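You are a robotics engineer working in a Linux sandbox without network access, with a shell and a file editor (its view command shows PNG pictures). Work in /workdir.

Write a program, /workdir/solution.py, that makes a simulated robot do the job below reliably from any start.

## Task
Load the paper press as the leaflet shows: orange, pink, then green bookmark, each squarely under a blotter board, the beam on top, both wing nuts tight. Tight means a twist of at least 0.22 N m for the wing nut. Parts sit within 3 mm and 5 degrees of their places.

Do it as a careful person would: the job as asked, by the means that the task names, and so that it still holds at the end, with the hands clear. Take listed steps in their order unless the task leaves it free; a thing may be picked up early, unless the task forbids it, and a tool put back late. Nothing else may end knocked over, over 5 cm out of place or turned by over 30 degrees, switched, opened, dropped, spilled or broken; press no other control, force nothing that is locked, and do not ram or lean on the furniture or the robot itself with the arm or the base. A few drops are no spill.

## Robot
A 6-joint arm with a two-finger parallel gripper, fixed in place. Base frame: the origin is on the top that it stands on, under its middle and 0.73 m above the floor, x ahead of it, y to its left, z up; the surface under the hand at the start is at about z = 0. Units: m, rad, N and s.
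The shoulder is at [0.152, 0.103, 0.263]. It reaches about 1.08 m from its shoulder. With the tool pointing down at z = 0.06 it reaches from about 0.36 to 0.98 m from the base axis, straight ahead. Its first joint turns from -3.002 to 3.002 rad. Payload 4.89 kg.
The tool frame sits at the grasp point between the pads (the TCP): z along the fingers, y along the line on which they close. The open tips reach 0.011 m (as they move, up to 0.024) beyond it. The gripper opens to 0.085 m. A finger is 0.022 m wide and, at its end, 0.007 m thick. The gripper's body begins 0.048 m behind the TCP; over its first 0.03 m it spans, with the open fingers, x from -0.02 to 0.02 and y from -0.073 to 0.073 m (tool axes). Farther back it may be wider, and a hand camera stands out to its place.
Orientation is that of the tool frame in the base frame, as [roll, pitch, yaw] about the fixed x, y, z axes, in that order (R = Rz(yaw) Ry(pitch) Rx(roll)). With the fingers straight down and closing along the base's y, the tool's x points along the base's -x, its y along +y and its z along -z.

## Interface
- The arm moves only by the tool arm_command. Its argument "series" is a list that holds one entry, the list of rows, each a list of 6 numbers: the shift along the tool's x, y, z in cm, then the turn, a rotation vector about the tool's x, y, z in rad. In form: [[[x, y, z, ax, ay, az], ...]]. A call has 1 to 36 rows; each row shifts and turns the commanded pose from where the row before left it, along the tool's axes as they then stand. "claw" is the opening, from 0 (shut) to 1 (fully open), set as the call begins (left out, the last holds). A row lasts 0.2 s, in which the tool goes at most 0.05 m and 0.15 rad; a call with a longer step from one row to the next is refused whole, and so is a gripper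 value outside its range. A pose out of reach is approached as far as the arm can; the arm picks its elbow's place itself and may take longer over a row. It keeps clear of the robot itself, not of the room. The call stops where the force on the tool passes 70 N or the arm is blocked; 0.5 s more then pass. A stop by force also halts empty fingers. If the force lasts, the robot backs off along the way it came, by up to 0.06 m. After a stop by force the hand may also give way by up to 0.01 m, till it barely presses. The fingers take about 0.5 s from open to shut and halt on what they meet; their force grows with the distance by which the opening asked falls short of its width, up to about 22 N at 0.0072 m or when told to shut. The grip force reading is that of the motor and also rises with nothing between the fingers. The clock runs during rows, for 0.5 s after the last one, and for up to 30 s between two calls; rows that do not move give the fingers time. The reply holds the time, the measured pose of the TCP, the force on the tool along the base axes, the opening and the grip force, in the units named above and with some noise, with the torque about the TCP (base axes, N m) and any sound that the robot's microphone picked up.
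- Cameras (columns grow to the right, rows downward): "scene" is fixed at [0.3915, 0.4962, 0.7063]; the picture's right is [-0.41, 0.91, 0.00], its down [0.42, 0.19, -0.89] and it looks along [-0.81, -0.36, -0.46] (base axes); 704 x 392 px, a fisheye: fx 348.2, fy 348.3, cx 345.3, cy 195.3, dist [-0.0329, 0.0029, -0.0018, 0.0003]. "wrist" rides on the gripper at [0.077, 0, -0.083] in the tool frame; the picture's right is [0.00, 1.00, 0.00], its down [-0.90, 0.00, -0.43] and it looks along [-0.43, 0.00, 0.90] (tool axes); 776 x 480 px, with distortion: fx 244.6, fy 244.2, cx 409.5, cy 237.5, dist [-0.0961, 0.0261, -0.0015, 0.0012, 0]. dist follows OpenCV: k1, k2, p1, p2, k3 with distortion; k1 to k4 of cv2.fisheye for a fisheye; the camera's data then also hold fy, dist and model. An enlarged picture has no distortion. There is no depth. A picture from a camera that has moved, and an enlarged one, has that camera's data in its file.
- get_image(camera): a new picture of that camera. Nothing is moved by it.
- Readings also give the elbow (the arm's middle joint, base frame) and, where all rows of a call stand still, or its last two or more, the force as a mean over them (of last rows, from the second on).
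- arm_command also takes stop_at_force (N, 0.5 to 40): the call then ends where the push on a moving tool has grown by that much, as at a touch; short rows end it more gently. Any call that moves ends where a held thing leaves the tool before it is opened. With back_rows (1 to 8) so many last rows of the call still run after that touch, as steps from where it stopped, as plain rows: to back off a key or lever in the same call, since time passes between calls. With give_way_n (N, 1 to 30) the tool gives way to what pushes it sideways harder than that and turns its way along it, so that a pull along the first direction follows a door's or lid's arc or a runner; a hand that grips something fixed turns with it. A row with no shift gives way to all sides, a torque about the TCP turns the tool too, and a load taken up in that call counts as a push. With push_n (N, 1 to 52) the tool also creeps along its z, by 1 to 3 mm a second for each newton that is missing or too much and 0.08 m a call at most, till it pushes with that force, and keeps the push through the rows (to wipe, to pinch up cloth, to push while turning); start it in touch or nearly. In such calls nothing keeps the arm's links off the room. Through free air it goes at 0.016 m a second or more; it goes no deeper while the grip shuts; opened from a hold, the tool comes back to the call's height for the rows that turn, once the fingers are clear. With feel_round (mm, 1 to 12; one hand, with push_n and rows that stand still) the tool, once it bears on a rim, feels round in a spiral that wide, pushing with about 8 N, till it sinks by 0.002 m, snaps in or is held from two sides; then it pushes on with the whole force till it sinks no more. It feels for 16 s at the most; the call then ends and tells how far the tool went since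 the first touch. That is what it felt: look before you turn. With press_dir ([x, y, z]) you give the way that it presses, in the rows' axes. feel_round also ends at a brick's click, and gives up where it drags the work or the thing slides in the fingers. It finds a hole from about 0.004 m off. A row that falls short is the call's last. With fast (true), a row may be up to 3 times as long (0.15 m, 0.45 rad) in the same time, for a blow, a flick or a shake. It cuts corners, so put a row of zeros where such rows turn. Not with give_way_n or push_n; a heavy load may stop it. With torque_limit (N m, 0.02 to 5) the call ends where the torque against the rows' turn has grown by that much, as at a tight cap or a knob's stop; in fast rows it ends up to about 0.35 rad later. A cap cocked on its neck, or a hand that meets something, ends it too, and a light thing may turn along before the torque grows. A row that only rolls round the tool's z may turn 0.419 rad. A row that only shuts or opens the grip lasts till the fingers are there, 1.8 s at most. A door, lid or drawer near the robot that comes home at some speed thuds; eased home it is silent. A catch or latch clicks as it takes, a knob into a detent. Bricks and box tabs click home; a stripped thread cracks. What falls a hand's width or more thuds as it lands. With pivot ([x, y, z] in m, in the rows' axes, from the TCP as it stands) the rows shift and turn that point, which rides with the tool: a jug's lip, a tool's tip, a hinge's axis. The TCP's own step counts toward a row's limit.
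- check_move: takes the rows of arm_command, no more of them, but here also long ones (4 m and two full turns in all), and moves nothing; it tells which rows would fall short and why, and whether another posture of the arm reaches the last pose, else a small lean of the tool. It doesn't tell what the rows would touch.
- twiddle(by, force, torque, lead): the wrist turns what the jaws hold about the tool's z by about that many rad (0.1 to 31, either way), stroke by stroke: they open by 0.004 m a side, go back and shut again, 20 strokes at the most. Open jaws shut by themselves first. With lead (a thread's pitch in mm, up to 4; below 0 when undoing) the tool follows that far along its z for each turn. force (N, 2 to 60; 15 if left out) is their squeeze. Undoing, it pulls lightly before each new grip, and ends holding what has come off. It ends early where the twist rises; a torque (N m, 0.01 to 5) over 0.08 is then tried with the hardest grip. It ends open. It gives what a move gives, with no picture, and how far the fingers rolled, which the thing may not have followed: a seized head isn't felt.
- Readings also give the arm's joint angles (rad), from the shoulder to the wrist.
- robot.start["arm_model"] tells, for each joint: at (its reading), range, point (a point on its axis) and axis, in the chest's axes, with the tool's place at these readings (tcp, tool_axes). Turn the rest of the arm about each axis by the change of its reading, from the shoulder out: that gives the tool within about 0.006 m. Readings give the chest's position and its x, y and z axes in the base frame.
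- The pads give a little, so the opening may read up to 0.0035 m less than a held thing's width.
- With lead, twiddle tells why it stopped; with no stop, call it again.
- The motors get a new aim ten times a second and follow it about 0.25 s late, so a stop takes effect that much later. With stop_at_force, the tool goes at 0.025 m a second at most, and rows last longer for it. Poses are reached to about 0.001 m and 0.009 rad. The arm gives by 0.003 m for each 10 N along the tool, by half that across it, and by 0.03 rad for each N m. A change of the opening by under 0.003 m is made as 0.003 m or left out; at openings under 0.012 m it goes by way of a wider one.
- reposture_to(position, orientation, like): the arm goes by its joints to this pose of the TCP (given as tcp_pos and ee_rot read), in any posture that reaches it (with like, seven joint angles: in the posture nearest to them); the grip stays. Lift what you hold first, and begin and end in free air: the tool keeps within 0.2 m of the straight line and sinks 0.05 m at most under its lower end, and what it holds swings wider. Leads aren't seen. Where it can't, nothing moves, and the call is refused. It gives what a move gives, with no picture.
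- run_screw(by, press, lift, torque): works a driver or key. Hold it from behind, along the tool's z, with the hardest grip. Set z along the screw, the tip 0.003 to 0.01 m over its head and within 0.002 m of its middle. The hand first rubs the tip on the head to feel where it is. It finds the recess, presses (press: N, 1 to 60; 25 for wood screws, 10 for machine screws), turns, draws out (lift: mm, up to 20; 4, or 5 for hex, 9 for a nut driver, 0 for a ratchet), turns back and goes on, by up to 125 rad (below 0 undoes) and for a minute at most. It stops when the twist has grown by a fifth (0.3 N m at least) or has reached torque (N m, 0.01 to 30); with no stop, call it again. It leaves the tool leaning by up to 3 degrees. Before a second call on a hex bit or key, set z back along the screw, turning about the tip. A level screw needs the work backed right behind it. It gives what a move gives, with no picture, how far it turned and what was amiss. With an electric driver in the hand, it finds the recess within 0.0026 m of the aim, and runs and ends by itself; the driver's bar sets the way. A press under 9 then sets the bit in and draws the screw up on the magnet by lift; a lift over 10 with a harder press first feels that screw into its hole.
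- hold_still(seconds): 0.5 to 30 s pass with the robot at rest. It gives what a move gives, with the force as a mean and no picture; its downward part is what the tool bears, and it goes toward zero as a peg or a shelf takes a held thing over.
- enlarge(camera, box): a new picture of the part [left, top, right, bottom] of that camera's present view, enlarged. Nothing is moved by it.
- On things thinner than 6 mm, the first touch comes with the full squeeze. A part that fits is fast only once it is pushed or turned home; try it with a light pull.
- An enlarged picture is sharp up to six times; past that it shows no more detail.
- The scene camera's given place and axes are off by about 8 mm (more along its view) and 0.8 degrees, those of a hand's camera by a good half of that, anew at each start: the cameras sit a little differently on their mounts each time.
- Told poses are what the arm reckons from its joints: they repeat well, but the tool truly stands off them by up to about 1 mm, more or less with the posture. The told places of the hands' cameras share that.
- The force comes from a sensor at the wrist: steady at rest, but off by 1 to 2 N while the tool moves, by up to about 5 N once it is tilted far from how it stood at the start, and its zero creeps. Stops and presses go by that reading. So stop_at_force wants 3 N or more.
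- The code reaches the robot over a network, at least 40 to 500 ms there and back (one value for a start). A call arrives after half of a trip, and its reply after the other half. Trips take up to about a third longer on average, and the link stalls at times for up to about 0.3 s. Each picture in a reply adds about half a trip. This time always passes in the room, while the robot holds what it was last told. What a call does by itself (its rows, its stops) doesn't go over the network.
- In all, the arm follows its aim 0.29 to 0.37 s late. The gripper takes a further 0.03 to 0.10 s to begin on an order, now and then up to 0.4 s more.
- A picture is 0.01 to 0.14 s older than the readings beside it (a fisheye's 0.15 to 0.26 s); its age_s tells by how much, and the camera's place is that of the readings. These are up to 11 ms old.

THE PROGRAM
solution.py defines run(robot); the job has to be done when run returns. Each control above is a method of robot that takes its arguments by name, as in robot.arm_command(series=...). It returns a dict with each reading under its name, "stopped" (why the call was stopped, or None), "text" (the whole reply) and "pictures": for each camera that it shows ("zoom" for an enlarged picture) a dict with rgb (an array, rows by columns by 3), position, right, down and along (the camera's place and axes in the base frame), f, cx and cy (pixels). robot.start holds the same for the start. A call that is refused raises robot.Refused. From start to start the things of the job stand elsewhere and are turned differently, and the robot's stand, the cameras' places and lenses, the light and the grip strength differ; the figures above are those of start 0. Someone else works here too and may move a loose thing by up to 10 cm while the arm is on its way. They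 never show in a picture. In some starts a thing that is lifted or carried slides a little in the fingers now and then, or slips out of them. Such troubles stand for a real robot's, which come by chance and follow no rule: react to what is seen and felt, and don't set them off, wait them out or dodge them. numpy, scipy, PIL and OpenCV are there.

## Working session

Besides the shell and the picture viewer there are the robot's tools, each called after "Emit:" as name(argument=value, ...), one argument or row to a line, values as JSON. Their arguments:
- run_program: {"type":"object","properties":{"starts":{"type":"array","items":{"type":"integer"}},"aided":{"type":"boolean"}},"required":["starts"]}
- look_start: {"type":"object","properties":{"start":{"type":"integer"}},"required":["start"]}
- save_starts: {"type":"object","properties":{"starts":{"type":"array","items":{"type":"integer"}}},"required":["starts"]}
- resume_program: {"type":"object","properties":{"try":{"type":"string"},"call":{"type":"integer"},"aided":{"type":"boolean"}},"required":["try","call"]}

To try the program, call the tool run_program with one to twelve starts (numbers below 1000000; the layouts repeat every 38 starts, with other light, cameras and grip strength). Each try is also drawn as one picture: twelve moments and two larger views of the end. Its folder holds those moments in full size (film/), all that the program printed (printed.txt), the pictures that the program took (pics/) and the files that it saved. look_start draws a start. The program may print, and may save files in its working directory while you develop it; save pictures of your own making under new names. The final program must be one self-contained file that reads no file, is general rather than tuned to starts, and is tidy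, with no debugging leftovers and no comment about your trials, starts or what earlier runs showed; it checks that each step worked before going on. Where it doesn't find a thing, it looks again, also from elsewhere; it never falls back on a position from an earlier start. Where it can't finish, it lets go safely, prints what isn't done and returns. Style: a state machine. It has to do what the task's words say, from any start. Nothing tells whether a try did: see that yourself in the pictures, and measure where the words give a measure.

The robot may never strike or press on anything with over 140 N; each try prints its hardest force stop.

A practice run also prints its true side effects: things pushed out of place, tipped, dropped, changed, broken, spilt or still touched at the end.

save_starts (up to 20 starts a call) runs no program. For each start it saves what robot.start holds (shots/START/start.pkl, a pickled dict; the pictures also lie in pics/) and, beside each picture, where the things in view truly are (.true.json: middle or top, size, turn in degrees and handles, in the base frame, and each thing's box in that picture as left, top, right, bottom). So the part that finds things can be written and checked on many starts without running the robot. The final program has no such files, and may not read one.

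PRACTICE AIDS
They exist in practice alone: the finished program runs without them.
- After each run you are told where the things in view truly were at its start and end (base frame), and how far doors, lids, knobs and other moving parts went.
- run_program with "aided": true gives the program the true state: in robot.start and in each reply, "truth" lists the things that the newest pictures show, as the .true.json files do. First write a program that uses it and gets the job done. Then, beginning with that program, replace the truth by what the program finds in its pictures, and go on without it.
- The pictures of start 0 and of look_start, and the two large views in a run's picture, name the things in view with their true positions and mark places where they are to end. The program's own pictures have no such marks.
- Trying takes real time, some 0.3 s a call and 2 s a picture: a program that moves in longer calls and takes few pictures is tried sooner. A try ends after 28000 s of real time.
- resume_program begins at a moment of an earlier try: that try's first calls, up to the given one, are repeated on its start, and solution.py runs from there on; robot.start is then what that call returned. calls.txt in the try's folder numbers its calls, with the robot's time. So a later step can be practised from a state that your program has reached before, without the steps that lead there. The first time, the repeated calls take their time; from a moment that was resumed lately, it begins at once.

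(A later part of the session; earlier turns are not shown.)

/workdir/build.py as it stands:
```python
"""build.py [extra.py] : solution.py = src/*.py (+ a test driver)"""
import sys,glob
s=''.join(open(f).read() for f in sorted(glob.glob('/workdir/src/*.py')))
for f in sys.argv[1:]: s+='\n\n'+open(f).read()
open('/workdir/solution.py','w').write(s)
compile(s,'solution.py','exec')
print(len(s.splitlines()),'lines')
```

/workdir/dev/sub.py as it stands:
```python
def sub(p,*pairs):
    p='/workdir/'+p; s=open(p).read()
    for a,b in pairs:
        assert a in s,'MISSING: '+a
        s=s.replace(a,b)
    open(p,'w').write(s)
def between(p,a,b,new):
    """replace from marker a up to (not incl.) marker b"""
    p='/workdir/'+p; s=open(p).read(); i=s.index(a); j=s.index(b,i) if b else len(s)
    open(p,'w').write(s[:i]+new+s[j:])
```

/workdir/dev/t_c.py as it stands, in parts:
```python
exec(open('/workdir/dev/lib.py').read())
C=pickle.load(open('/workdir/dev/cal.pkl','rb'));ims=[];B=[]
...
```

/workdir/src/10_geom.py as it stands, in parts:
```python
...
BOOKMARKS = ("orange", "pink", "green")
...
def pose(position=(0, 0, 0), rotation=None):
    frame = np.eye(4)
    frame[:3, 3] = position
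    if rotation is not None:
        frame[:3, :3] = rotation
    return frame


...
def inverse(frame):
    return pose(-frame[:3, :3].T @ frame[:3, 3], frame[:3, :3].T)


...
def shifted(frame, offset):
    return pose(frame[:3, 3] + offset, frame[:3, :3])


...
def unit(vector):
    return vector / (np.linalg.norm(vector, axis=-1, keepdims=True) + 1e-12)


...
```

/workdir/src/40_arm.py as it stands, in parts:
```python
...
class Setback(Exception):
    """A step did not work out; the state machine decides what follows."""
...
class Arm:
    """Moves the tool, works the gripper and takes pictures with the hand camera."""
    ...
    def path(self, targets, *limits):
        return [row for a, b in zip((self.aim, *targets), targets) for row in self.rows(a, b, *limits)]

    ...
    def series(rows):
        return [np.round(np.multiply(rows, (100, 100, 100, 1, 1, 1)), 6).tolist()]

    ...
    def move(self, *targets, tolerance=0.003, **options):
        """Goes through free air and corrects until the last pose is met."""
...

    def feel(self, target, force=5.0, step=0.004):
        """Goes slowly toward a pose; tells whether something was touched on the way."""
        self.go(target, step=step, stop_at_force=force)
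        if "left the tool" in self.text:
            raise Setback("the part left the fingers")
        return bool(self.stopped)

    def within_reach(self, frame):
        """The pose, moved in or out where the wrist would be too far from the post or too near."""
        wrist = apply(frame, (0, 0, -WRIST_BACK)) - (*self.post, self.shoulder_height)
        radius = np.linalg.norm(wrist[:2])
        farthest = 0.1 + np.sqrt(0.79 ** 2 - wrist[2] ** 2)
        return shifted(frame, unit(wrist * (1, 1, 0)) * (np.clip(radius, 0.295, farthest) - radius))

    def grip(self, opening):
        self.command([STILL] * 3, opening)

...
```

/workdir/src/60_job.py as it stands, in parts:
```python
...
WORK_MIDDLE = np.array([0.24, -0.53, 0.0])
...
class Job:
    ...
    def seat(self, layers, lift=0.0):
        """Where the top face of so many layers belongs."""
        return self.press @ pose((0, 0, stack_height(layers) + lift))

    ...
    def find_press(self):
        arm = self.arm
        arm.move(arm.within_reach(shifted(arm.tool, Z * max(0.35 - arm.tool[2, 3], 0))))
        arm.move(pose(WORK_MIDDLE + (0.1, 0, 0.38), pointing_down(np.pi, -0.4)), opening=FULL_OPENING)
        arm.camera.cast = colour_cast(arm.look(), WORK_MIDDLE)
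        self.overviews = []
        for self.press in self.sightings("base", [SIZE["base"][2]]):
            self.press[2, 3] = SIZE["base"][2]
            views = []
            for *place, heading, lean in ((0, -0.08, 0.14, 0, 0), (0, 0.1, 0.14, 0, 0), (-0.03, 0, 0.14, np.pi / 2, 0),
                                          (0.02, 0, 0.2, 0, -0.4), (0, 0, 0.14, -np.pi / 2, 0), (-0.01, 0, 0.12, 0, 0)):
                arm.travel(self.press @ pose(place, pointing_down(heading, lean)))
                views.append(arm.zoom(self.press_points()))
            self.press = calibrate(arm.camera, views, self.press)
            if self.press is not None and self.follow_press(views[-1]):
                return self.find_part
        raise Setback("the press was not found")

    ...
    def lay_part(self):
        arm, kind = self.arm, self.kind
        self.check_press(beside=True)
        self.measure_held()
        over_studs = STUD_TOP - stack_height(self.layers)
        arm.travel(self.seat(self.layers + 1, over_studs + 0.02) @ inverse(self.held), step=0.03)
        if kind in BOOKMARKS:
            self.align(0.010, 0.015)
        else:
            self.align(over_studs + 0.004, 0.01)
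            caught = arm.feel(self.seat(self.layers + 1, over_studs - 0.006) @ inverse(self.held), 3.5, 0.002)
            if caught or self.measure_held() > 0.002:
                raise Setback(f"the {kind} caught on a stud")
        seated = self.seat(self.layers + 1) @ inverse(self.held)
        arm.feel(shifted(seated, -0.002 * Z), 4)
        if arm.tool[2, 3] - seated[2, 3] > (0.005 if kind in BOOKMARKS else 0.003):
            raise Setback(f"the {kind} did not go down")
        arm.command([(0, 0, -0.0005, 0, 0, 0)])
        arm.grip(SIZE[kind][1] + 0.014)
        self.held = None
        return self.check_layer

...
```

Emit:
run_program(
  starts=[11,14,5],
  aided=true,
)

```text
start 11: the program ran to its end; ended at 94 s after 57 calls; force stops 0; side effects: press board1 is still touched; picture: runs/016_start11/film.png
truly, at the start (base frame, m): press base middle [0.256, -0.44, 0.046], turned -89.0 degrees; orange bookmark middle [0.294, -0.173, 0.017], turned -95.0 degrees; blotter board middle [0.219, -0.728, 0.02], turned -86.0 degrees; pink bookmark middle [0.376, -0.181, 0.017], turned -95.0 degrees; blotter board middle [0.301, -0.722, 0.02], turned -86.0 degrees; green bookmark middle [0.212, -0.166, 0.017], turned -95.0 degrees; blotter board middle [0.383, -0.716, 0.02], turned -86.0 degrees; press beam middle [0.419, -0.428, 0.017], turned -87.0 degrees; wing nut middle [0.135, -0.447, 0.009], turned 53.0 degrees; wing nut middle [0.07, -0.492, 0.009], turned -33.0 degrees; beam rest middle [0.389, -0.429, 0.008], turned -87.0 degrees; bookmark rest middle [0.294, -0.173, 0.008], turned -95.0 degrees
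truly, at the end (base frame, m): press base middle [0.256, -0.44, 0.046], turned -89.0 degrees; orange bookmark middle [0.256, -0.44, 0.031], turned -90.0 degrees; blotter board middle [0.219, -0.728, 0.02], turned -86.0 degrees; pink bookmark middle [0.376, -0.181, 0.017], turned -95.0 degrees; blotter board middle [0.256, -0.44, 0.073], turned -89.0 degrees; green bookmark middle [0.212, -0.166, 0.017], turned -95.0 degrees; blotter board middle [0.383, -0.716, 0.02], turned -86.0 degrees; press beam middle [0.419, -0.428, 0.017], turned -87.0 degrees; wing nut middle [0.135, -0.447, 0.009], turned 53.0 degrees; wing nut middle [0.07, -0.492, 0.009], turned -33.0 degrees; beam rest middle [0.389, -0.429, 0.008], turned -87.0 degrees; bookmark rest middle [0.294, -0.173, 0.008], turned -95.0 degrees; press leaflet middle [0.562, -0.434, 0.133], turned -90.0 degrees; blotter rest middle [0.301, -0.722, 0.008], turned -86.0 degrees
orange [ 0.2 -0.1 -1.1] -0.22 1.0
Traceback (most recent call last):
  File "solution.py", line 1141, in run
    try: _run(_Count(robot))
         ~~~~^^^^^^^^^^^^^^^
  File "solution.py", line 1088, in run
    state = state()
  File "solution.py", line 1121, in g
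    try: r=f(*a,**k)
           ~^^^^^^^^
  File "solution.py", line 1069, in lay_part
    raise Setback(f"the {kind} did not go down")
<run_path>.Setback: the board did not go down

start 14: the program ran to its end; ended at 88 s after 51 calls; force stops 0; side effects: none; picture: runs/016_start14/film.png
truly, at the start (base frame, m): press base middle [0.245, -0.598, 0.046], turned -89.0 degrees; orange bookmark middle [0.309, -0.336, 0.017], turned -94.0 degrees; blotter board middle [0.212, -0.873, 0.02], turned -95.0 degrees; pink bookmark middle [0.39, -0.342, 0.017], turned -94.0 degrees; blotter board middle [0.294, -0.88, 0.02], turned -95.0 degrees; green bookmark middle [0.227, -0.33, 0.017], turned -94.0 degrees; blotter board middle [0.375, -0.886, 0.02], turned -95.0 degrees; press beam middle [0.415, -0.58, 0.017], turned -90.0 degrees; wing nut middle [0.352, -0.552, 0.017], turned 70.0 degrees; wing nut middle [0.357, -0.63, 0.019], turned -90.0 degrees; bookmark rest middle [0.309, -0.336, 0.008], turned -94.0 degrees; press leaflet middle [0.564, -0.57, 0.133], turned -92.0 degrees; orange t-shirt middle [0.301, 0.003, 0.036], its own corners (two of the hem, then the upper outer ends) [[0.305, -0.076, 0.005], [0.297, -0.004, 0.005], [0.399, 0.052, 0.005], [0.224, -0.052, 0.005]], the middle of its top edge [0.324, 0.087, 0.009], 21% lying open; shirt basket middle [0.31, 0.0, 0.043], turned 0.0 degrees; beam rest middle [0.385, -0.58, 0.008], turned -90.0 degrees
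truly, at the end (base frame, m): press base middle [0.245, -0.598, 0.046], turned -89.0 degrees; orange bookmark middle [0.246, -0.599, 0.031], turned -89.0 degrees; blotter board middle [0.137, -0.609, 0.004], turned -89.0 degrees; pink bookmark middle [0.39, -0.342, 0.017], turned -94.0 degrees; blotter board middle [0.294, -0.88, 0.02], turned -95.0 degrees; green bookmark middle [0.227, -0.33, 0.017], turned -94.0 degrees; blotter board middle [0.375, -0.886, 0.02], turned -95.0 degrees; press beam middle [0.415, -0.58, 0.017], turned -90.0 degrees; wing nut middle [0.352, -0.552, 0.017], turned 70.0 degrees; wing nut middle [0.357, -0.63, 0.019], turned -90.0 degrees; beam rest middle [0.385, -0.58, 0.008], turned -90.0 degrees; blotter rest middle [0.294, -0.88, 0.008], turned -95.0 degrees; bookmark rest middle [0.309, -0.336, 0.008], turned -94.0 degrees; press leaflet middle [0.564, -0.57, 0.133], turned -92.0 degrees
orange [-0.8 -0.  -0.5] -0.05 1.0
r=f(*a,**k)
           ~^^^^^^^^
  File "solution.py", line 1055, in lay_part
    self.check_press(beside=True)
    ~~~~~~~~~~~~~~~~^^^^^^^^^^^^^
  File "solution.py", line 1121, in g
    try: r=f(*a,**k)
           ~^^^^^^^^
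  File "solution.py", line 941, in check_press
    self.arm.travel(self.press @ pose(place, pointing_down(0)), step=0.035)
    ~~~~~~~~~~~~~~~^^^^^^^^^^^^^^^^^^^^^^^^^^^^^^^^^^^^^^^^^^^^^^^^^^^^^^^^
  File "solution.py", line 755, in travel
    self.move(*over, target, **options)
    ~~~~~~~~~^^^^^^^^^^^^^^^^^^^^^^^^^^
  File "solution.py", line 743, in move
    raise Setback(self.stopped.split(";")[0])
<run_path>.Setback: stopped in row 9: the held thing left the tool

start 5: the program ran to its end; ended at 7 s after 5 calls; force stops 0; side effects: none; picture: runs/016_start5/film.png
truly, at the start (base frame, m): press base middle [0.245, -0.53, 0.046], turned -90.0 degrees; orange bookmark middle [0.292, -0.273, 0.017], turned -87.0 degrees; blotter board middle [0.224, -0.803, 0.02], turned -82.0 degrees; pink bookmark middle [0.374, -0.27, 0.017], turned -87.0 degrees; blotter board middle [0.305, -0.792, 0.02], turned -82.0 degrees; green bookmark middle [0.21, -0.277, 0.017], turned -87.0 degrees; blotter board middle [0.386, -0.781, 0.02], turned -82.0 degrees; press beam middle [0.415, -0.53, 0.017], turned -90.0 degrees; wing nut middle [0.316, -0.472, 0.009], turned -80.0 degrees; wing nut middle [0.159, -0.495, 0.009], turned 18.0 degrees
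truly, at the end (base frame, m): press base middle [0.245, -0.53, 0.046], turned -90.0 degrees; orange bookmark middle [0.292, -0.273, 0.017], turned -87.0 degrees; blotter board middle [0.224, -0.803, 0.02], turned -82.0 degrees; pink bookmark middle [0.374, -0.27, 0.017], turned -87.0 degrees; blotter board middle [0.305, -0.792, 0.02], turned -82.0 degrees; green bookmark middle [0.21, -0.277, 0.017], turned -87.0 degrees; blotter board middle [0.386, -0.781, 0.02], turned -82.0 degrees; press beam middle [0.415, -0.53, 0.017], turned -90.0 degrees; wing nut middle [0.316, -0.472, 0.009], turned -80.0 degrees; wing nut middle [0.159, -0.495, 0.009], turned 18.0 degrees
Traceback (most recent call last):
  File "solution.py", line 1141, in run
    try: _run(_Count(robot))
         ~~~~^^^^^^^^^^^^^^^
  File "solution.py", line 1088, in run
    state = state()
  File "solution.py", line 1121, in g
    try: r=f(*a,**k)
           ~^^^^^^^^
  File "solution.py", line 994, in find_press
    arm.move(pose(WORK_MIDDLE + (0.1, 0, 0.38), pointing_down(np.pi, -0.4)), opening=FULL_OPENING)
    ~~~~~~~~^^^^^^^^^^^^^^^^^^^^^^^^^^^^^^^^^^^^^^^^^^^^^^^^^^^^^^^^^^^^^^^^^^^^^^^^^^^^^^^^^^^^^^
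  File "solution.py", line 748, in move
    raise Setback("a pose was not reached")
<run_path>.Setback: a pose was not reached
```

```bash
cd /workdir && cat runs/016_start5/log.txt | cut -c1-400 | head -12; echo; tail -62 runs/016_start11/log.txt | cut -c1-250 | head -52; echo; tail -40 runs/016_start14/log.txt | cut -c1-250 | head -24
```

```text
      #0 t0.0 (-177.5 -755.4 276.6|-0.0 0.0 -179.9) w85.3 g0.1 F[0. 0. 0.] Tz0.000 q6 -2.05 
      #0 picture 0
> find_press
      #1 t1.6 (-177.9 -755.1 350.2|-0.0 0.0 -179.9) w85.3 g0.1 F[ 0.  -0.4  0.1] Tz-0.010 q6 -2.05 
      #2 t2.9 (-169.0 -751.6 350.3|-0.0 0.0 -179.9) w85.3 g0.0 F[0.2 0.4 0.2] Tz0.000 q6 -2.04 out of reach, approached as far as the arm can: row 1 (row 1: the arm would meet the robot's body; short by 0.034 m and 0.017 rad)
      #3 t4.2 (-169.1 -751.5 350.2|-0.0 0.0 -179.9) w85.3 g0.0 F[0.4 0.3 0.2] Tz0.000 q6 -2.04 out of reach, approached as far as the arm can: row 1 (row 1: the arm would meet the robot's body; short by 0.043 m and 0.035 rad)
      #4 t5.5 (-169.1 -751.5 350.3|-0.0 0.0 -179.9) w85.3 g0.0 F[0.1 0.2 0.3] Tz0.000 q6 -2.04 out of reach, approached as far as the arm can: row 1 (row 1: the arm would meet the robot's body; short by 0.043 m and 0.035 rad)
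      #5 t6.8 (-169.1 -751.5 350.2|-0.0 0.0 -179.9) w85.3 g0.0 F[-0.1  0.2  0.6] Tz0.000 q6 -2.04 out of reach, approached as far as the arm can: row 1 (row 1: the arm would meet the robot's body; short by 0.043 m and 0.035 rad)
  ! find_press SETBACK a pose was not reached
Traceback (most recent call last):
  File "solution.py", line 1141, in run
    try: _run(_Count(robot))

      #33 t60.8 (255.8 -438.7 57.2|-0.1 -0.1 90.4) w49.9 g8.4 F[ 0.4  0.4 -0.3] Tz0.000 q6 0.13 
      #34 picture 13
  < measure_held 0.0006 (0.3 -1.1 16.0|0.1 -0.2 -0.1) (0.1s)
  < align None  (0.1s)
      #35 t62.7 (256.1 -439.5 50.7|-0.1 -0.0 90.4) w49.9 g8.8 F[ 0.3 -0.2  0.3] Tz0.030 q6 0.13 stopped in row 4: the force on the tool changed by as much as was asked; the commanded pose now lies on the row's line, as far along as the tool got
      #36 t63.7 (256.0 -439.4 50.7|-0.1 -0.1 90.4) w49.9 g8.4 F[ 0.3 -0.2  0. ] Tz0.030 q6 0.13 
      #37 t65.3 (256.0 -439.4 50.6|-0.1 -0.1 90.4) w64.5 g0.0 F[0.1 0.1 0. ] Tz0.020 q6 0.13 mean force: [0.17, 0.08, -0.19]
  < lay_part check_layer  (0.2s)
> check_layer
> check_press
      #38 t67.1 (255.1 -449.8 155.0|-0.1 -0.1 90.4) w64.5 g0.0 F[-0.1  0.7 -0.1] Tz-0.020 q6 0.12 
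      #39 picture 14
  < follow_press True (254.8 -438.5 29.5|0.0 0.0 90.6) (0.0s)
  < check_press View  (0.1s)
  < check_layer find_part  (0.1s)
> find_part
  < find_parts [(300.1 -721.1 21.5|0.0 0.0 93.9) (382.0 -715.4 21.8|0.0 0.0 93.8) (218.2 -726.5 21.8|0.0 0.0 93.9)]  (1.9s)
> inspect board (300.1 -721.1 21.5|0.0 0.0 93.9)
      #40 t71.9 (300.6 -733.2 140.7|-0.0 0.2 93.7) w72.5 g0.1 F[0.6 1.  0. ] Tz0.010 q6 0.08 
      #41 picture 15
  < inspect (299.9 -720.9 23.0|0.0 0.0 93.9)  (0.1s)
  < find_part take_part  (1.9s)
> take_part
      #43 t73.7 (299.3 -720.7 135.8|-0.1 0.2 93.7) w66.3 g0.0 F[0.8 0.  0.1] Tz0.010 q6 0.08 
      #44 t75.5 (299.5 -721.6 50.3|-0.0 0.2 94.2) w66.3 g0.1 F[0.2 0.5 0.6] Tz0.020 q6 0.07 
      #45 t77.4 (300.5 -721.0 36.4|-0.0 0.2 94.2) w66.3 g0.0 F[ 0.   0.8 -0.3] Tz0.020 q6 0.07 
      #46 t79.0 (300.5 -721.2 36.5|-0.1 0.3 93.9) w56.1 g21.6 F[-0.1  1.1  3.8] Tz-0.030 q6 0.08 mean force: [0.01, 0.63, 1.64]
      #47 t80.6 (300.5 -720.9 56.2|-0.0 0.2 93.9) w56.1 g21.4 F[ 0.   0.4 -1. ] Tz-0.020 q6 0.08 
      #48 t82.5 (300.4 -720.3 146.0|-0.0 0.2 93.9) w56.1 g21.8 F[ 0.   0.8 -1.1] Tz0.010 q6 0.08 
  < take_part lay_part  (0.0s)
> lay_part
> check_press
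      #49 t85.3 (150.4 -451.5 139.4|0.1 -0.1 90.4) w56.1 g21.8 F[ 0.4  0.3 -0.8] Tz-0.020 q6 -0.10 
      #50 picture 16
  < follow_press True (254.8 -438.5 29.5|0.0 0.0 90.6) (0.0s)
  < check_press View  (0.1s)
      #51 picture 17
  < measure_held 0.0005 (0.2 -0.8 13.4|-0.2 0.0 0.1) (0.1s)
      #52 t87.9 (256.3 -438.5 133.2|0.1 0.1 90.8) w56.1 g21.7 F[-0.8  0.3  0.2] Tz0.010 q6 0.13 
> align 0.0640 0.0100
      #53 t89.3 (255.2 -438.5 117.0|0.2 -0.0 90.8) w56.1 g21.4 F[ 0.   0.4 -0.8] Tz0.020 q6 0.12 
      #54 picture 18
  < measure_held 0.0004 (0.1 -0.9 13.8|-0.1 0.1 -0.0) (0.1s)
  < align None  (0.1s)
      #55 t91.8 (255.3 -438.9 107.2|0.2 -0.0 90.8) w56.1 g22.0 F[ 0.4  1.  -0.8] Tz-0.010 q6 0.12 
      #56 picture 19
  < measure_held 0.0006 (0.2 -0.9 13.2|-0.1 0.1 0.0) (0.1s)
      #57 t94.3 (255.9 -438.8 89.2|-0.2 0.4 90.8) w56.1 g21.8 F[ 0.1  0.4 -1.1] Tz0.000 q6 0.12 stopped in row 7: the force on the tool changed by as much as was asked; the commanded pose now lies on the row's line, as far along as the tool got
  ! lay_part SETBACK the board did not go down
Traceback (most recent call last):
  File "solution.py", line 1141, in run
    try: _run(_Count(robot))

  < inspect (211.0 -872.5 23.5|0.0 0.0 85.2)  (0.1s)
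  < find_part take_part  (5.3s)
> take_part
      #45 t76.7 (210.5 -868.2 136.4|-0.2 0.3 85.2) w66.5 g0.0 F[0.8 0.4 0. ] Tz0.020 q6 0.10 
      #46 t78.5 (211.1 -872.2 51.2|0.1 -0.3 85.2) w66.5 g0.0 F[ 0.7 -0.3  0.7] Tz0.020 q6 0.10 
      #47 t80.2 (211.0 -872.4 36.6|0.1 -0.3 85.2) w66.5 g0.0 F[0.7 0.5 0.9] Tz0.020 q6 0.10 
      #48 t81.8 (211.1 -872.4 36.9|0.1 -0.3 85.2) w56.0 g26.2 F[1.1 0.3 0.2] Tz0.020 q6 0.10 mean force: [0.79, 0.69, 0.75]
      #49 t83.3 (210.9 -872.9 56.5|0.1 -0.3 85.2) w56.0 g25.3 F[ 0.7  0.1 -1. ] Tz-0.010 q6 0.10 
      #50 t85.1 (209.8 -865.9 146.1|0.1 -0.3 85.2) w56.0 g26.1 F[ 0.9  0.  -0.3] Tz-0.020 q6 0.10 
  < take_part lay_part  (0.0s)
> lay_part
> check_press
      #51 t87.8 (139.9 -611.2 139.8|-0.1 0.1 90.9) w0.0 g21.7 F[0.7 0.1 0.1] Tz0.010 q6 -0.10 heard: thud / stopped in row 9: the held thing left the tool; the commanded pose is now the measured one
  ! check_press SETBACK stopped in row 9: the held thing left the tool
  ! lay_part SETBACK stopped in row 9: the held thing left the tool
Traceback (most recent call last):
  File "solution.py", line 1141, in run
    try: _run(_Count(robot))
         ~~~~^^^^^^^^^^^^^^^
  File "solution.py", line 1088, in run
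    state = state()
  File "solution.py", line 1121, in g
    try: r=f(*a,**k)
           ~^^^^^^^^
```

```bash
cd /workdir && cat runs/016_start5/calls.txt | cut -c1-600 | head; cat dev/x_stick.py; cat runs/015_start5/printed.txt | cut -c1-300 | head -30; python - <<'E'
import pickle
for s in (5,15,20,25,29,36):
    d=pickle.load(open(f'shots/{s}/start.pkl','rb')); print(s,d['tcp_pos'],d['joint angles'],d['elbow'])
E
```

```text
1 1.6 s arm_command
2 2.9 s arm_command
3 4.2 s arm_command
4 5.5 s arm_command
5 6.8 s arm_command
def run(robot):
    a=Arm(robot); np.set_printoptions(precision=2,suppress=True,linewidth=200)
    a.go(pose([*a.tool[:2,3],0.38],a.tool[:3,:3]),pose([.25,-.53,.3],pointing_down(np.pi/2)),pose([.25,-.53,.16],pointing_down(np.pi/2)))
    def e(T0):
        d=inverse(T0)@a.tool; return np.r_[d[:3,3]*1e3,rotvec_of(d[:3,:3])*1e3]
    T0=pose([.25,-.53,.16],pointing_down(np.pi/2))
    print('first',e(T0))
    for k in range(3): a.command([STILL]*2); print('still',e(T0))
    for ax,st in ((5,.002),(0,.03),(1,.03)):
        out=[]
        for sg in [1]*6+[-1]*8+[1]*2:
            r=[0.]*6; r[ax]=st*sg; a.command([r]); out.append(e(T0)[ax])
        print(ax,np.array(out))
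    for step in (.04,.01,.002):
      for nz in (0,3):
        for sg in (1,-1):
            n=int(round(.04/step)); a.command([[0,0,sg*step*100,0,0,0]]*n+[STILL]*nz); print(step,nz,sg,e(shifted(T0,-Z*.04*(sg>0))))
first [ -219.9   -417.8   -218.6     -2.8     -0.37 -1536.2 ]
still [ -219.8   -418.    -218.4     -4.39     1.17 -1537.2 ]
still [ -219.8   -418.    -218.4     -4.39     1.17 -1537.2 ]
still [ -219.8   -418.    -218.4     -4.39     1.17 -1537.2 ]
5 [-1537.2 -1529.2 -1529.2 -1529.2 -1529.2 -1529.2 -1529.2 -1529.2 -1529.2 -1529.2 -1529.2 -1537.2 -1537.2 -1537.2 -1537.2 -1537.2]
0 [-219.8 -219.8 -219.3 -219.4 -220.2 -220.2 -220.2 -220.2 -219.4 -219.9 -219.9 -219.9 -219.9 -219.8 -219.9 -220. ]
1 [-417.8 -417.8 -417.8 -417.8 -417.8 -417.8 -417.8 -417.8 -417.8 -417.6 -417.6 -417.6 -417.6 -418.2 -418.  -417.4]
0.04 0 1 [ -221.9   -417.6   -218.2     -3.62     1.97 -1537.2 ]
0.04 0 -1 [ -221.9   -417.5   -218.3     -1.27     1.22 -1537.2 ]
0.04 3 1 [ -221.9   -417.5   -218.      -3.62     1.97 -1537.2 ]
0.04 3 -1 [ -222.1   -417.6   -218.4     -2.03     0.43 -1537.2 ]
0.01 0 1 [ -221.8   -417.5   -217.8     -3.62     1.97 -1537.2 ]
0.01 0 -1 [ -221.4   -417.5   -218.5     -2.03     0.43 -1537.2 ]
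0.01 3 1 [ -221.4   -417.7   -218.5     -3.62     1.97 -1537.2 ]
0.01 3 -1 [ -221.4   -417.6   -218.7     -3.62     1.97 -1537.2 ]
0.002 0 1 [ -221.4   -417.4   -218.3     -3.62     1.97 -1537.2 ]
0.002 0 -1 [ -221.5   -417.2   -217.6     -2.03     0.43 -1537.2 ]
0.002 3 1 [ -221.7   -417.8   -217.8     -3.62     1.97 -1537.2 ]
0.002 3 -1 [ -221.8   -417.6   -217.5     -3.62     1.97 -1537.2 ]
5 [-0.1775, -0.7554, 0.2766] [-2.046, 0.757, 0.0, 0.949, 1.707, 1.571, -2.047] [-0.0671, -0.2631, 0.5718]
15 [-0.1922, -0.7519, 0.3061] [-2.065, 0.752, 0.0, 0.883, 1.635, 1.571, -2.065] [-0.0711, -0.2589, 0.573]
20 [-0.1181, -0.7674, 0.2656] [-1.97, 0.75, 0.0, 0.991, 1.744, 1.573, -1.97] [-0.046, -0.2699, 0.5741]
25 [-0.1545, -0.7601, 0.3234] [-2.018, 0.74, 0.0, 0.86, 1.6, 1.571, -2.018] [-0.0571, -0.262, 0.5769]
29 [-0.1424, -0.7628, 0.2529] [-2.002, 0.761, 0.0, 1.005, 1.766, 1.571, -2.002] [-0.0561, -0.269, 0.5709]
36 [-0.2161, -0.7453, 0.2266] [-2.094, 0.792, 0.0, 1.019, 1.813, 1.573, -2.094] [-0.0849, -0.2651, 0.5619]
```

View /workdir/runs/016_start14/film.png

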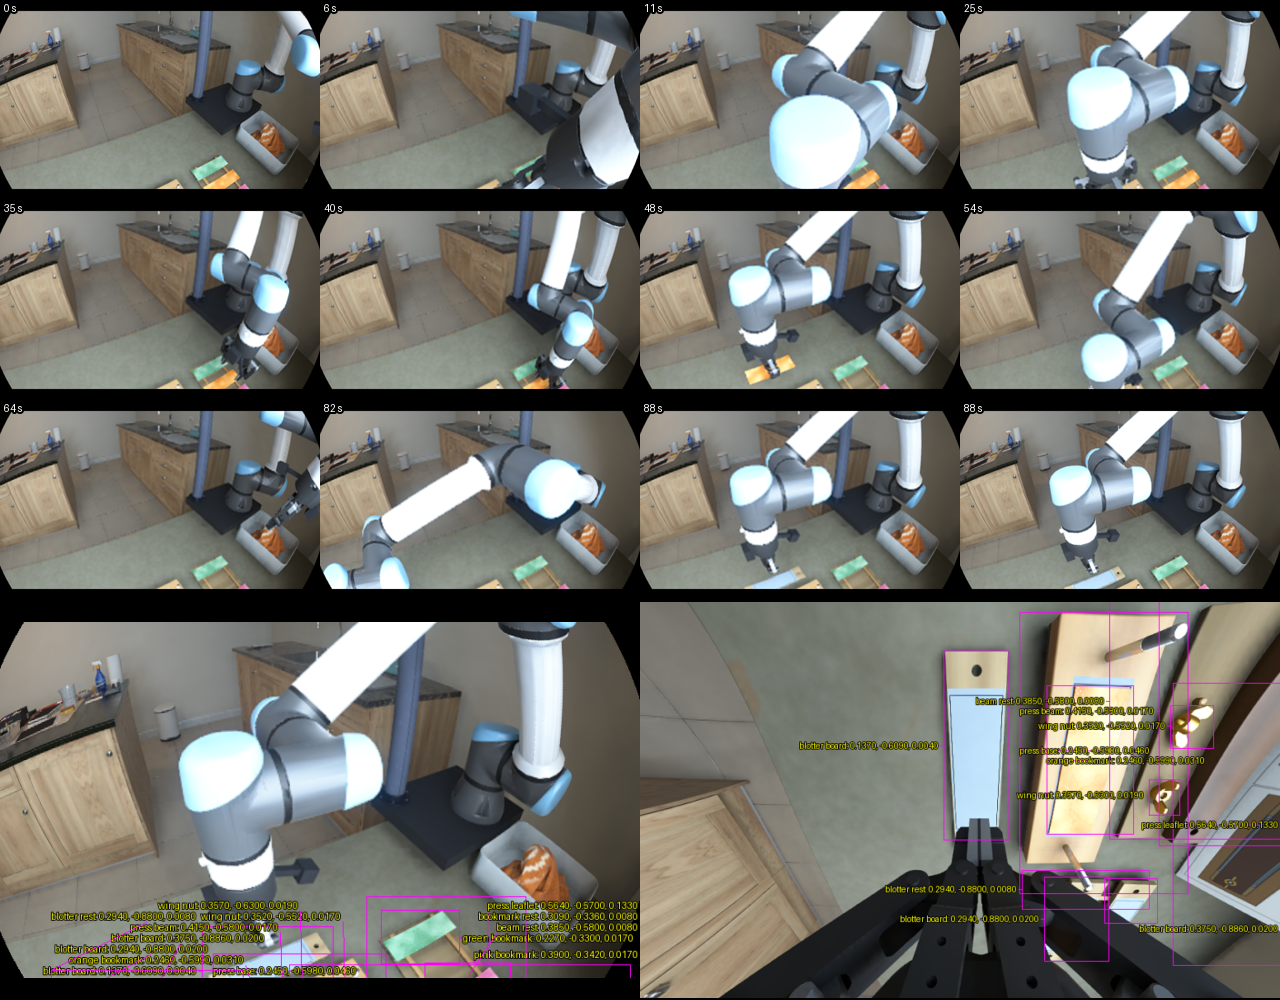

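```bash
cd /workdir && cat > dev/x_free.py <<'E'
def run(robot):
    a=Arm(robot); np.set_printoptions(precision=3,suppress=True,linewidth=200)
    print(robot.start['tcp_pos'],robot.start['joint angles'])
    print(robot.start['arm_model'])
    def chk(name,*T):
        t=robot.check_move(series=a.series(a.path(T,0.02,0.1)[:36]))['text']
        print(name,t[:260].replace('\n',' / '))
    for d in ((.3,0,0),(-.1,0,0),(0,.3,0),(0,0,.15),(0,0,-.1),(.2,.2,0),(.1,.3,0),(.3,0,-.1)):
        chk(str(d),shifted(a.tool,np.array(d)))
E
python build.py dev/x_free.py; python - <<'E'
import cv2,numpy as np
ims=[cv2.imread(f'/workdir/shots/{s}/pics/000_scene.png') for s in (5,15,20,36)]
print([i.shape for i in ims])
ims=[cv2.resize(i,(704,392)) for i in ims]
cv2.imwrite('/workdir/pics/m.png',np.vstack([np.hstack(ims[:2]),np.hstack(ims[2:])]))
E
```

```text
1099 lines
[(392, 704, 3), (392, 704, 3), (392, 704, 3), (392, 704, 3)]
```

Emit:
run_program(
  starts=[5],
  aided=true,
)

```text
start 5: the program ran to its end; ended at 4 s after 8 calls; force stops 0; side effects: none; picture: runs/017_start5/film.png
truly, at the start (base frame, m): press base middle [0.245, -0.53, 0.046], turned -90.0 degrees; orange bookmark middle [0.292, -0.273, 0.017], turned -87.0 degrees; blotter board middle [0.224, -0.803, 0.02], turned -82.0 degrees; pink bookmark middle [0.374, -0.27, 0.017], turned -87.0 degrees; blotter board middle [0.305, -0.792, 0.02], turned -82.0 degrees; green bookmark middle [0.21, -0.277, 0.017], turned -87.0 degrees; blotter board middle [0.386, -0.781, 0.02], turned -82.0 degrees; press beam middle [0.415, -0.53, 0.017], turned -90.0 degrees; wing nut middle [0.316, -0.472, 0.009], turned -80.0 degrees; wing nut middle [0.159, -0.495, 0.009], turned 18.0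 degrees
truly, at the end (base frame, m): press base middle [0.245, -0.53, 0.046], turned -90.0 degrees; orange bookmark middle [0.292, -0.273, 0.017], turned -87.0 degrees; blotter board middle [0.224, -0.803, 0.02], turned -82.0 degrees; pink bookmark middle [0.374, -0.27, 0.017], turned -87.0 degrees; blotter board middle [0.305, -0.792, 0.02], turned -82.0 degrees; green bookmark middle [0.21, -0.277, 0.017], turned -87.0 degrees; blotter board middle [0.386, -0.781, 0.02], turned -82.0 degrees; press beam middle [0.415, -0.53, 0.017], turned -90.0 degrees; wing nut middle [0.316, -0.472, 0.009], turned -80.0 degrees; wing nut middle [0.159, -0.495, 0.009], turned 18.0 degrees
[-0.1775, -0.7554, 0.2766] [-2.046, 0.757, 0.0, 0.949, 1.707, 1.571, -2.047]
{'at': [-2.04587, 0.7573, 0.0, 0.94998, 1.70763, 1.57115, -2.04675], 'range': [[-2.96706, 2.96706], [-1.65806, 1.95477], [0.0, 0.0], [0.03491, 2.86234], [-1.15192, 4.76475], [-2.96706, 2.96706], [-3.05433, 3.05433]], 'point': [[0.06, 0.0, 0.0], [0.1827, -0.0631, 0.0], [0.1827, -0.0631, 0.0], [-0.0673, -0.2628, 0.3089], [-0.245, -0.6082, 0.2555], [-0.132, -0.6663, 0.2555], [-0.1778, -0.7552, 0.1555]], 'axis': [[0.0, 0.0, 1.0], [0.8892, -0.4574, 0.0], [0.0, 0.0, 0.0], [0.8892, -0.4574, 0.0], [-0.8892, 0.4574, 0.0], [0.4574, 0.8892, -0.0002], [-0.0004, -0.0001, -1.0]], 'slides': [False, False, False, False, False, False, False], 'tcp': [-0.1779, -0.7552, 0.0135], 'tool_axes': [[-1.0, -0.0008, 0.0004], [-0.0008, 1.0, -0.0001], [-0.0004, -0.0001, -1.0]]}
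(0.3, 0, 0) every row is in reach
(-0.1, 0, 0) every row is in reach
(0, 0.3, 0) would fall short: row 1, 2, 3, 4, 5, 6, 7, 8, 9, 10, 11, 12, 13, 14, 15 (row 1: the arm would meet the robot's body; short by 0.014 m and 0.0 rad; no clear posture reaches the last pose from here)
(0, 0, 0.15) every row is in reach
(0, 0, -0.1) every row is in reach
(0.2, 0.2, 0) would fall short: row 1, 2, 3, 4, 5, 6, 7, 8, 9, 10, 11, 12, 13, 14, 15 (row 1: the arm would meet the robot's body; short by 0.008 m and 0.0 rad; another posture of the arm reaches the last pose)
(0.1, 0.3, 0) would fall short: row 1, 2, 3, 4, 5, 6, 7, 8, 9, 10, 11, 12, 13, 14, 15, 16 (row 1: the arm would meet the robot's body; short by 0.013 m and 0.0 rad; no clear posture reaches the last pose from here; it does with the tool turned by [0.0, 0.524, 0.0] rad about
(0.3, 0, -0.1) every row is in reach
```

View /workdir/pics/m.png

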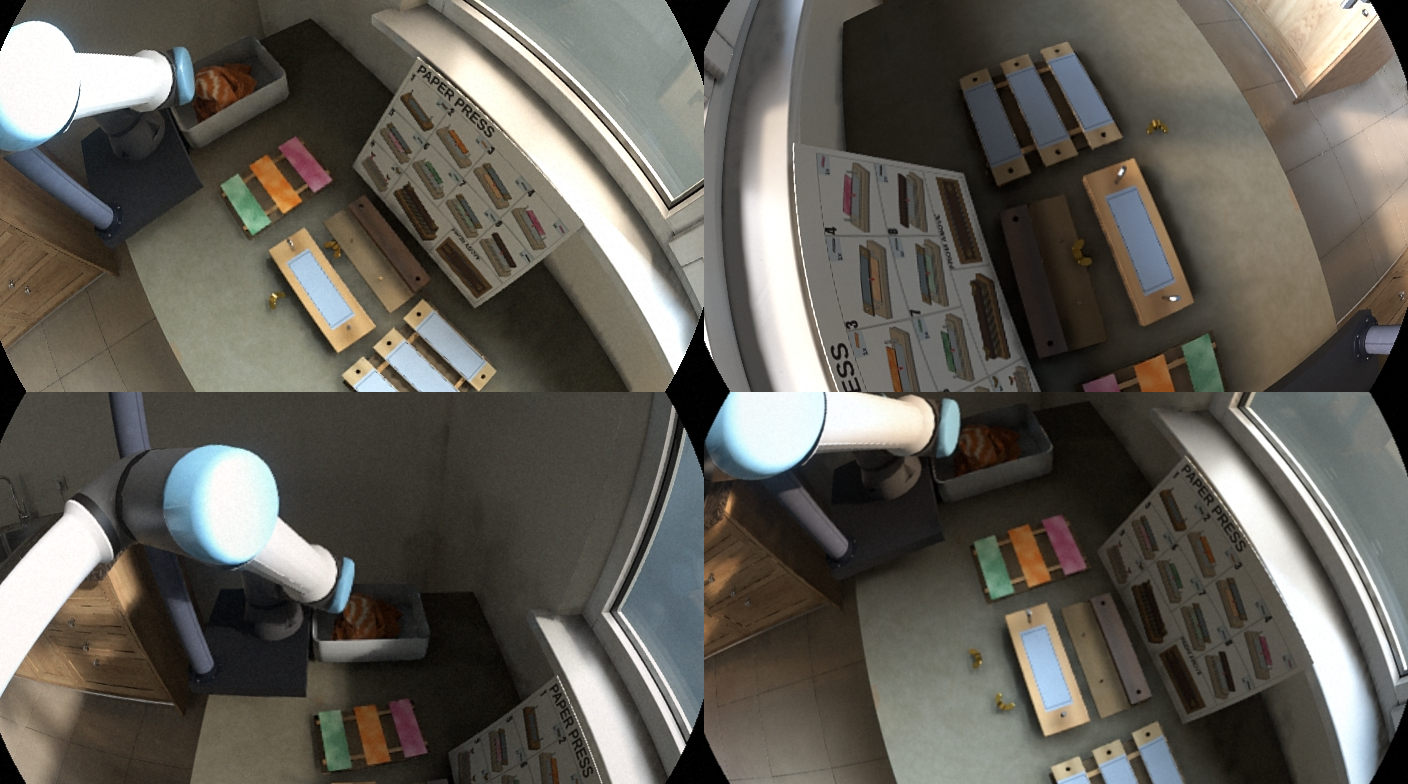

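```bash
cd /workdir && cat > /tmp/e.py <<'E'
import sys; sys.path.insert(0,'/workdir/dev')
from sub import *
sub('src/60_job.py',
("""        arm.move(arm.within_reach(shifted(arm.tool, Z * max(0.35 - arm.tool[2, 3], 0))))
        arm.move(pose(WORK""","""        arm.move(arm.within_reach(shifted(arm.tool, Z * max(0.35 - arm.tool[2, 3], 0))))
        arm.swing_toward(WORK_MIDDLE)
        arm.move(pose(WORK"""),
("""        seated = self.seat(self.layers + 1) @ inverse(self.held)
        arm.feel(shifted(seated, -0.002 * Z), 4)
        if arm.tool[2, 3] - seated[2, 3] > (0.005 if kind in BOOKMARKS else 0.003):
            raise Setback(f"the {kind} did not go down")
""","""        seated = self.seat(self.layers + 1) @ inverse(self.held)
        for force in (4, 6, 8, 10):
            arm.feel(shifted(seated, -0.002 * Z), force)
            if arm.tool[2, 3] - seated[2, 3] < (0.005 if kind in BOOKMARKS else 0.003):
                break
        else:
            raise Setback(f"the {kind} did not go down")
"""))
between('src/60_job.py','def run(robot):',None,'''def run(robot):
    job = Job(robot)
    state, setbacks = job.find_press, 0
    while state:
        try:
            state = state()
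        except Setback as setback:
            setbacks += 1
            print("setback:", setback)
            if setbacks > 5:
                return
            job.arm.grip(0.07)
            job.overviews = []
            state = job.find_part
''')
sub('src/40_arm.py',("""    def feel(self""","""    def swing_toward(self, place):
        \"\"\"Turns the arm round its post, which keeps the elbow off the robot's own mast.\"\"\"
        offset = self.tool[:2, 3] - self.post
        self.move(shifted(self.tool, (*unit(place[:2] - self.post) * np.linalg.norm(offset) - offset, 0)))

    def feel(self"""))
E
python /tmp/e.py && python build.py dev/trace.py
```

```text
1161 lines
```

Emit:
run_program(
  starts=[11,14,5],
  aided=true,
)

```text
start 11: the program ran to its end; ended at 269 s after 205 calls; force stops 0; side effects: none; picture: runs/018_start11/film.png
truly, at the start (base frame, m): press base middle [0.256, -0.44, 0.046], turned -89.0 degrees; orange bookmark middle [0.294, -0.173, 0.017], turned -95.0 degrees; blotter board middle [0.219, -0.728, 0.02], turned -86.0 degrees; pink bookmark middle [0.376, -0.181, 0.017], turned -95.0 degrees; blotter board middle [0.301, -0.722, 0.02], turned -86.0 degrees; green bookmark middle [0.212, -0.166, 0.017], turned -95.0 degrees; blotter board middle [0.383, -0.716, 0.02], turned -86.0 degrees; press beam middle [0.419, -0.428, 0.017], turned -87.0 degrees; wing nut middle [0.135, -0.447, 0.009], turned 53.0 degrees; wing nut middle [0.07, -0.492, 0.009], turned -33.0 degrees; beam rest middle [0.389, -0.429, 0.008], turned -87.0 degrees; bookmark rest middle [0.294, -0.173, 0.008], turned -95.0 degrees
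truly, at the end (base frame, m): press base middle [0.256, -0.44, 0.046], turned -89.0 degrees; blotter board middle [0.219, -0.728, 0.02], turned -86.0 degrees; blotter board middle [0.256, -0.44, 0.036], turned -90.0 degrees; green bookmark middle [0.212, -0.166, 0.017], turned -95.0 degrees; blotter board middle [0.256, -0.439, 0.046], turned -89.0 degrees; press beam middle [0.419, -0.428, 0.017], turned -87.0 degrees; wing nut middle [0.135, -0.447, 0.009], turned 53.0 degrees; wing nut middle [0.07, -0.492, 0.009], turned -33.0 degrees; bookmark rest middle [0.294, -0.173, 0.008], turned -95.0 degrees; beam rest middle [0.389, -0.429, 0.008], turned -87.0 degrees; press leaflet middle [0.562, -0.434, 0.133], turned -90.0 degrees; orange t-shirt middle [0.301, 0.153, 0.036], its own corners (two of the hem, then the upper outer ends) [[0.305, 0.074, 0.005], [0.297, 0.146, 0.005], [0.399, 0.202, 0.005], [0.224, 0.098, 0.005]], the middle of its top edge [0.324, 0.237, 0.009], 21% lying open; shirt basket middle [0.31, 0.15, 0.043], turned 0.0 degrees
orange [ 0.3 -0.4 -1.1] 0.02 0.96875
board [-0.6 -0.4 -0.6] -0.17 0.7697368421052632
pink [-0.2 -0.4 -0.9] 0.17 0.9375
board [ 0.4 -0.2 -0.6] -0.0 0.9523809523809523
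setback: the green is out of reach
setback: the green is out of reach
setback: the green is out of reach
setback: the green is out of reach
setback: the green is out of reach
setback: the green is out of reach

start 14: the program ran to its end; ended at 342 s after 206 calls; force stops 0; side effects: none; picture: runs/018_start14/film.png
truly, at the start (base frame, m): press base middle [0.245, -0.598, 0.046], turned -89.0 degrees; orange bookmark middle [0.309, -0.336, 0.017], turned -94.0 degrees; blotter board middle [0.212, -0.873, 0.02], turned -95.0 degrees; pink bookmark middle [0.39, -0.342, 0.017], turned -94.0 degrees; blotter board middle [0.294, -0.88, 0.02], turned -95.0 degrees; green bookmark middle [0.227, -0.33, 0.017], turned -94.0 degrees; blotter board middle [0.375, -0.886, 0.02], turned -95.0 degrees; press beam middle [0.415, -0.58, 0.017], turned -90.0 degrees; wing nut middle [0.352, -0.552, 0.017], turned 70.0 degrees; wing nut middle [0.357, -0.63, 0.019], turned -90.0 degrees; bookmark rest middle [0.309, -0.336, 0.008], turned -94.0 degrees; press leaflet middle [0.564, -0.57, 0.133], turned -92.0 degrees; orange t-shirt middle [0.301, 0.003, 0.036], its own corners (two of the hem, then the upper outer ends) [[0.305, -0.076, 0.005], [0.297, -0.004, 0.005], [0.399, 0.052, 0.005], [0.224, -0.052, 0.005]], the middle of its top edge [0.324, 0.087, 0.009], 21% lying open; shirt basket middle [0.31, 0.0, 0.043], turned 0.0 degrees; beam rest middle [0.385, -0.58, 0.008], turned -90.0 degrees
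truly, at the end (base frame, m): press base middle [0.245, -0.598, 0.046], turned -89.0 degrees; blotter board middle [0.246, -0.598, 0.036], turned -89.0 degrees; blotter board middle [0.292, -0.879, 0.02], turned -96.0 degrees; green bookmark middle [0.246, -0.597, 0.051], turned -89.0 degrees; blotter board middle [0.245, -0.598, 0.046], turned -89.0 degrees; press beam middle [0.415, -0.58, 0.017], turned -90.0 degrees; wing nut middle [0.352, -0.552, 0.017], turned 70.0 degrees; wing nut middle [0.357, -0.63, 0.019], turned -90.0 degrees; blotter rest middle [0.294, -0.88, 0.008], turned -95.0 degrees
orange [-0.2  0.5 -0.1] 0.22 0.984375
board [-0.6 -0.5 -0.1] 0.03 0.8716216216216216
pink [-0.2 -0.6 -0.7] -0.05 1.0
setback: stopped in row 4: the held thing left the tool
setback: the board was not found
setback: the board was not found
setback: the board was not found
setback: the board was not found
board [ 0.   0.  -0.1] -0.11 0.9315068493150684
green [ 0.4 -0.3 -0.6] 0.47 0.71875
setback: the board was not found

start 5: the program ran to its end; ended at 355 s after 192 calls; force stops 0; side effects: none; picture: runs/018_start5/film.png
truly, at the start (base frame, m): press base middle [0.245, -0.53, 0.046], turned -90.0 degrees; orange bookmark middle [0.292, -0.273, 0.017], turned -87.0 degrees; blotter board middle [0.224, -0.803, 0.02], turned -82.0 degrees; pink bookmark middle [0.374, -0.27, 0.017], turned -87.0 degrees; blotter board middle [0.305, -0.792, 0.02], turned -82.0 degrees; green bookmark middle [0.21, -0.277, 0.017], turned -87.0 degrees; blotter board middle [0.386, -0.781, 0.02], turned -82.0 degrees; press beam middle [0.415, -0.53, 0.017], turned -90.0 degrees; wing nut middle [0.316, -0.472, 0.009], turned -80.0 degrees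; wing nut middle [0.159, -0.495, 0.009], turned 18.0 degrees
truly, at the end (base frame, m): press base middle [0.245, -0.53, 0.046], turned -90.0 degrees; blotter board middle [0.245, -0.531, 0.056], turned -90.0 degrees; press beam middle [0.245, -0.531, 0.069], turned -90.0 degrees; wing nut middle [0.316, -0.472, 0.009], turned -80.0 degrees; wing nut middle [0.159, -0.495, 0.009], turned 18.0 degrees; beam rest middle [0.385, -0.53, 0.008], turned -90.0 degrees; blotter rest middle [0.305, -0.792, 0.008], turned -82.0 degrees; bookmark rest middle [0.292, -0.273, 0.008], turned -87.0 degrees; press leaflet middle [0.568, -0.54, 0.133], turned -88.0 degrees
orange [-0.   0.5 -0.1] 0.24 1.0
board [-0.3  0.2 -0.3] 0.17 0.8175675675675675
pink [ 0.1  0.4 -0.7] 0.0 1.0
board [-0.3 -0.4 -0.5] 0.17 0.9379310344827586
setback: stopped in row 5: the held thing left the tool
green [-0.1  0.6  0.3] -0.39 0.90625
board [-1.2 -0.2 -0.6] -0.02 0.9071428571428571
beam [-0.9 -0.5 -0.5] 0.33 0.7083333333333334
```

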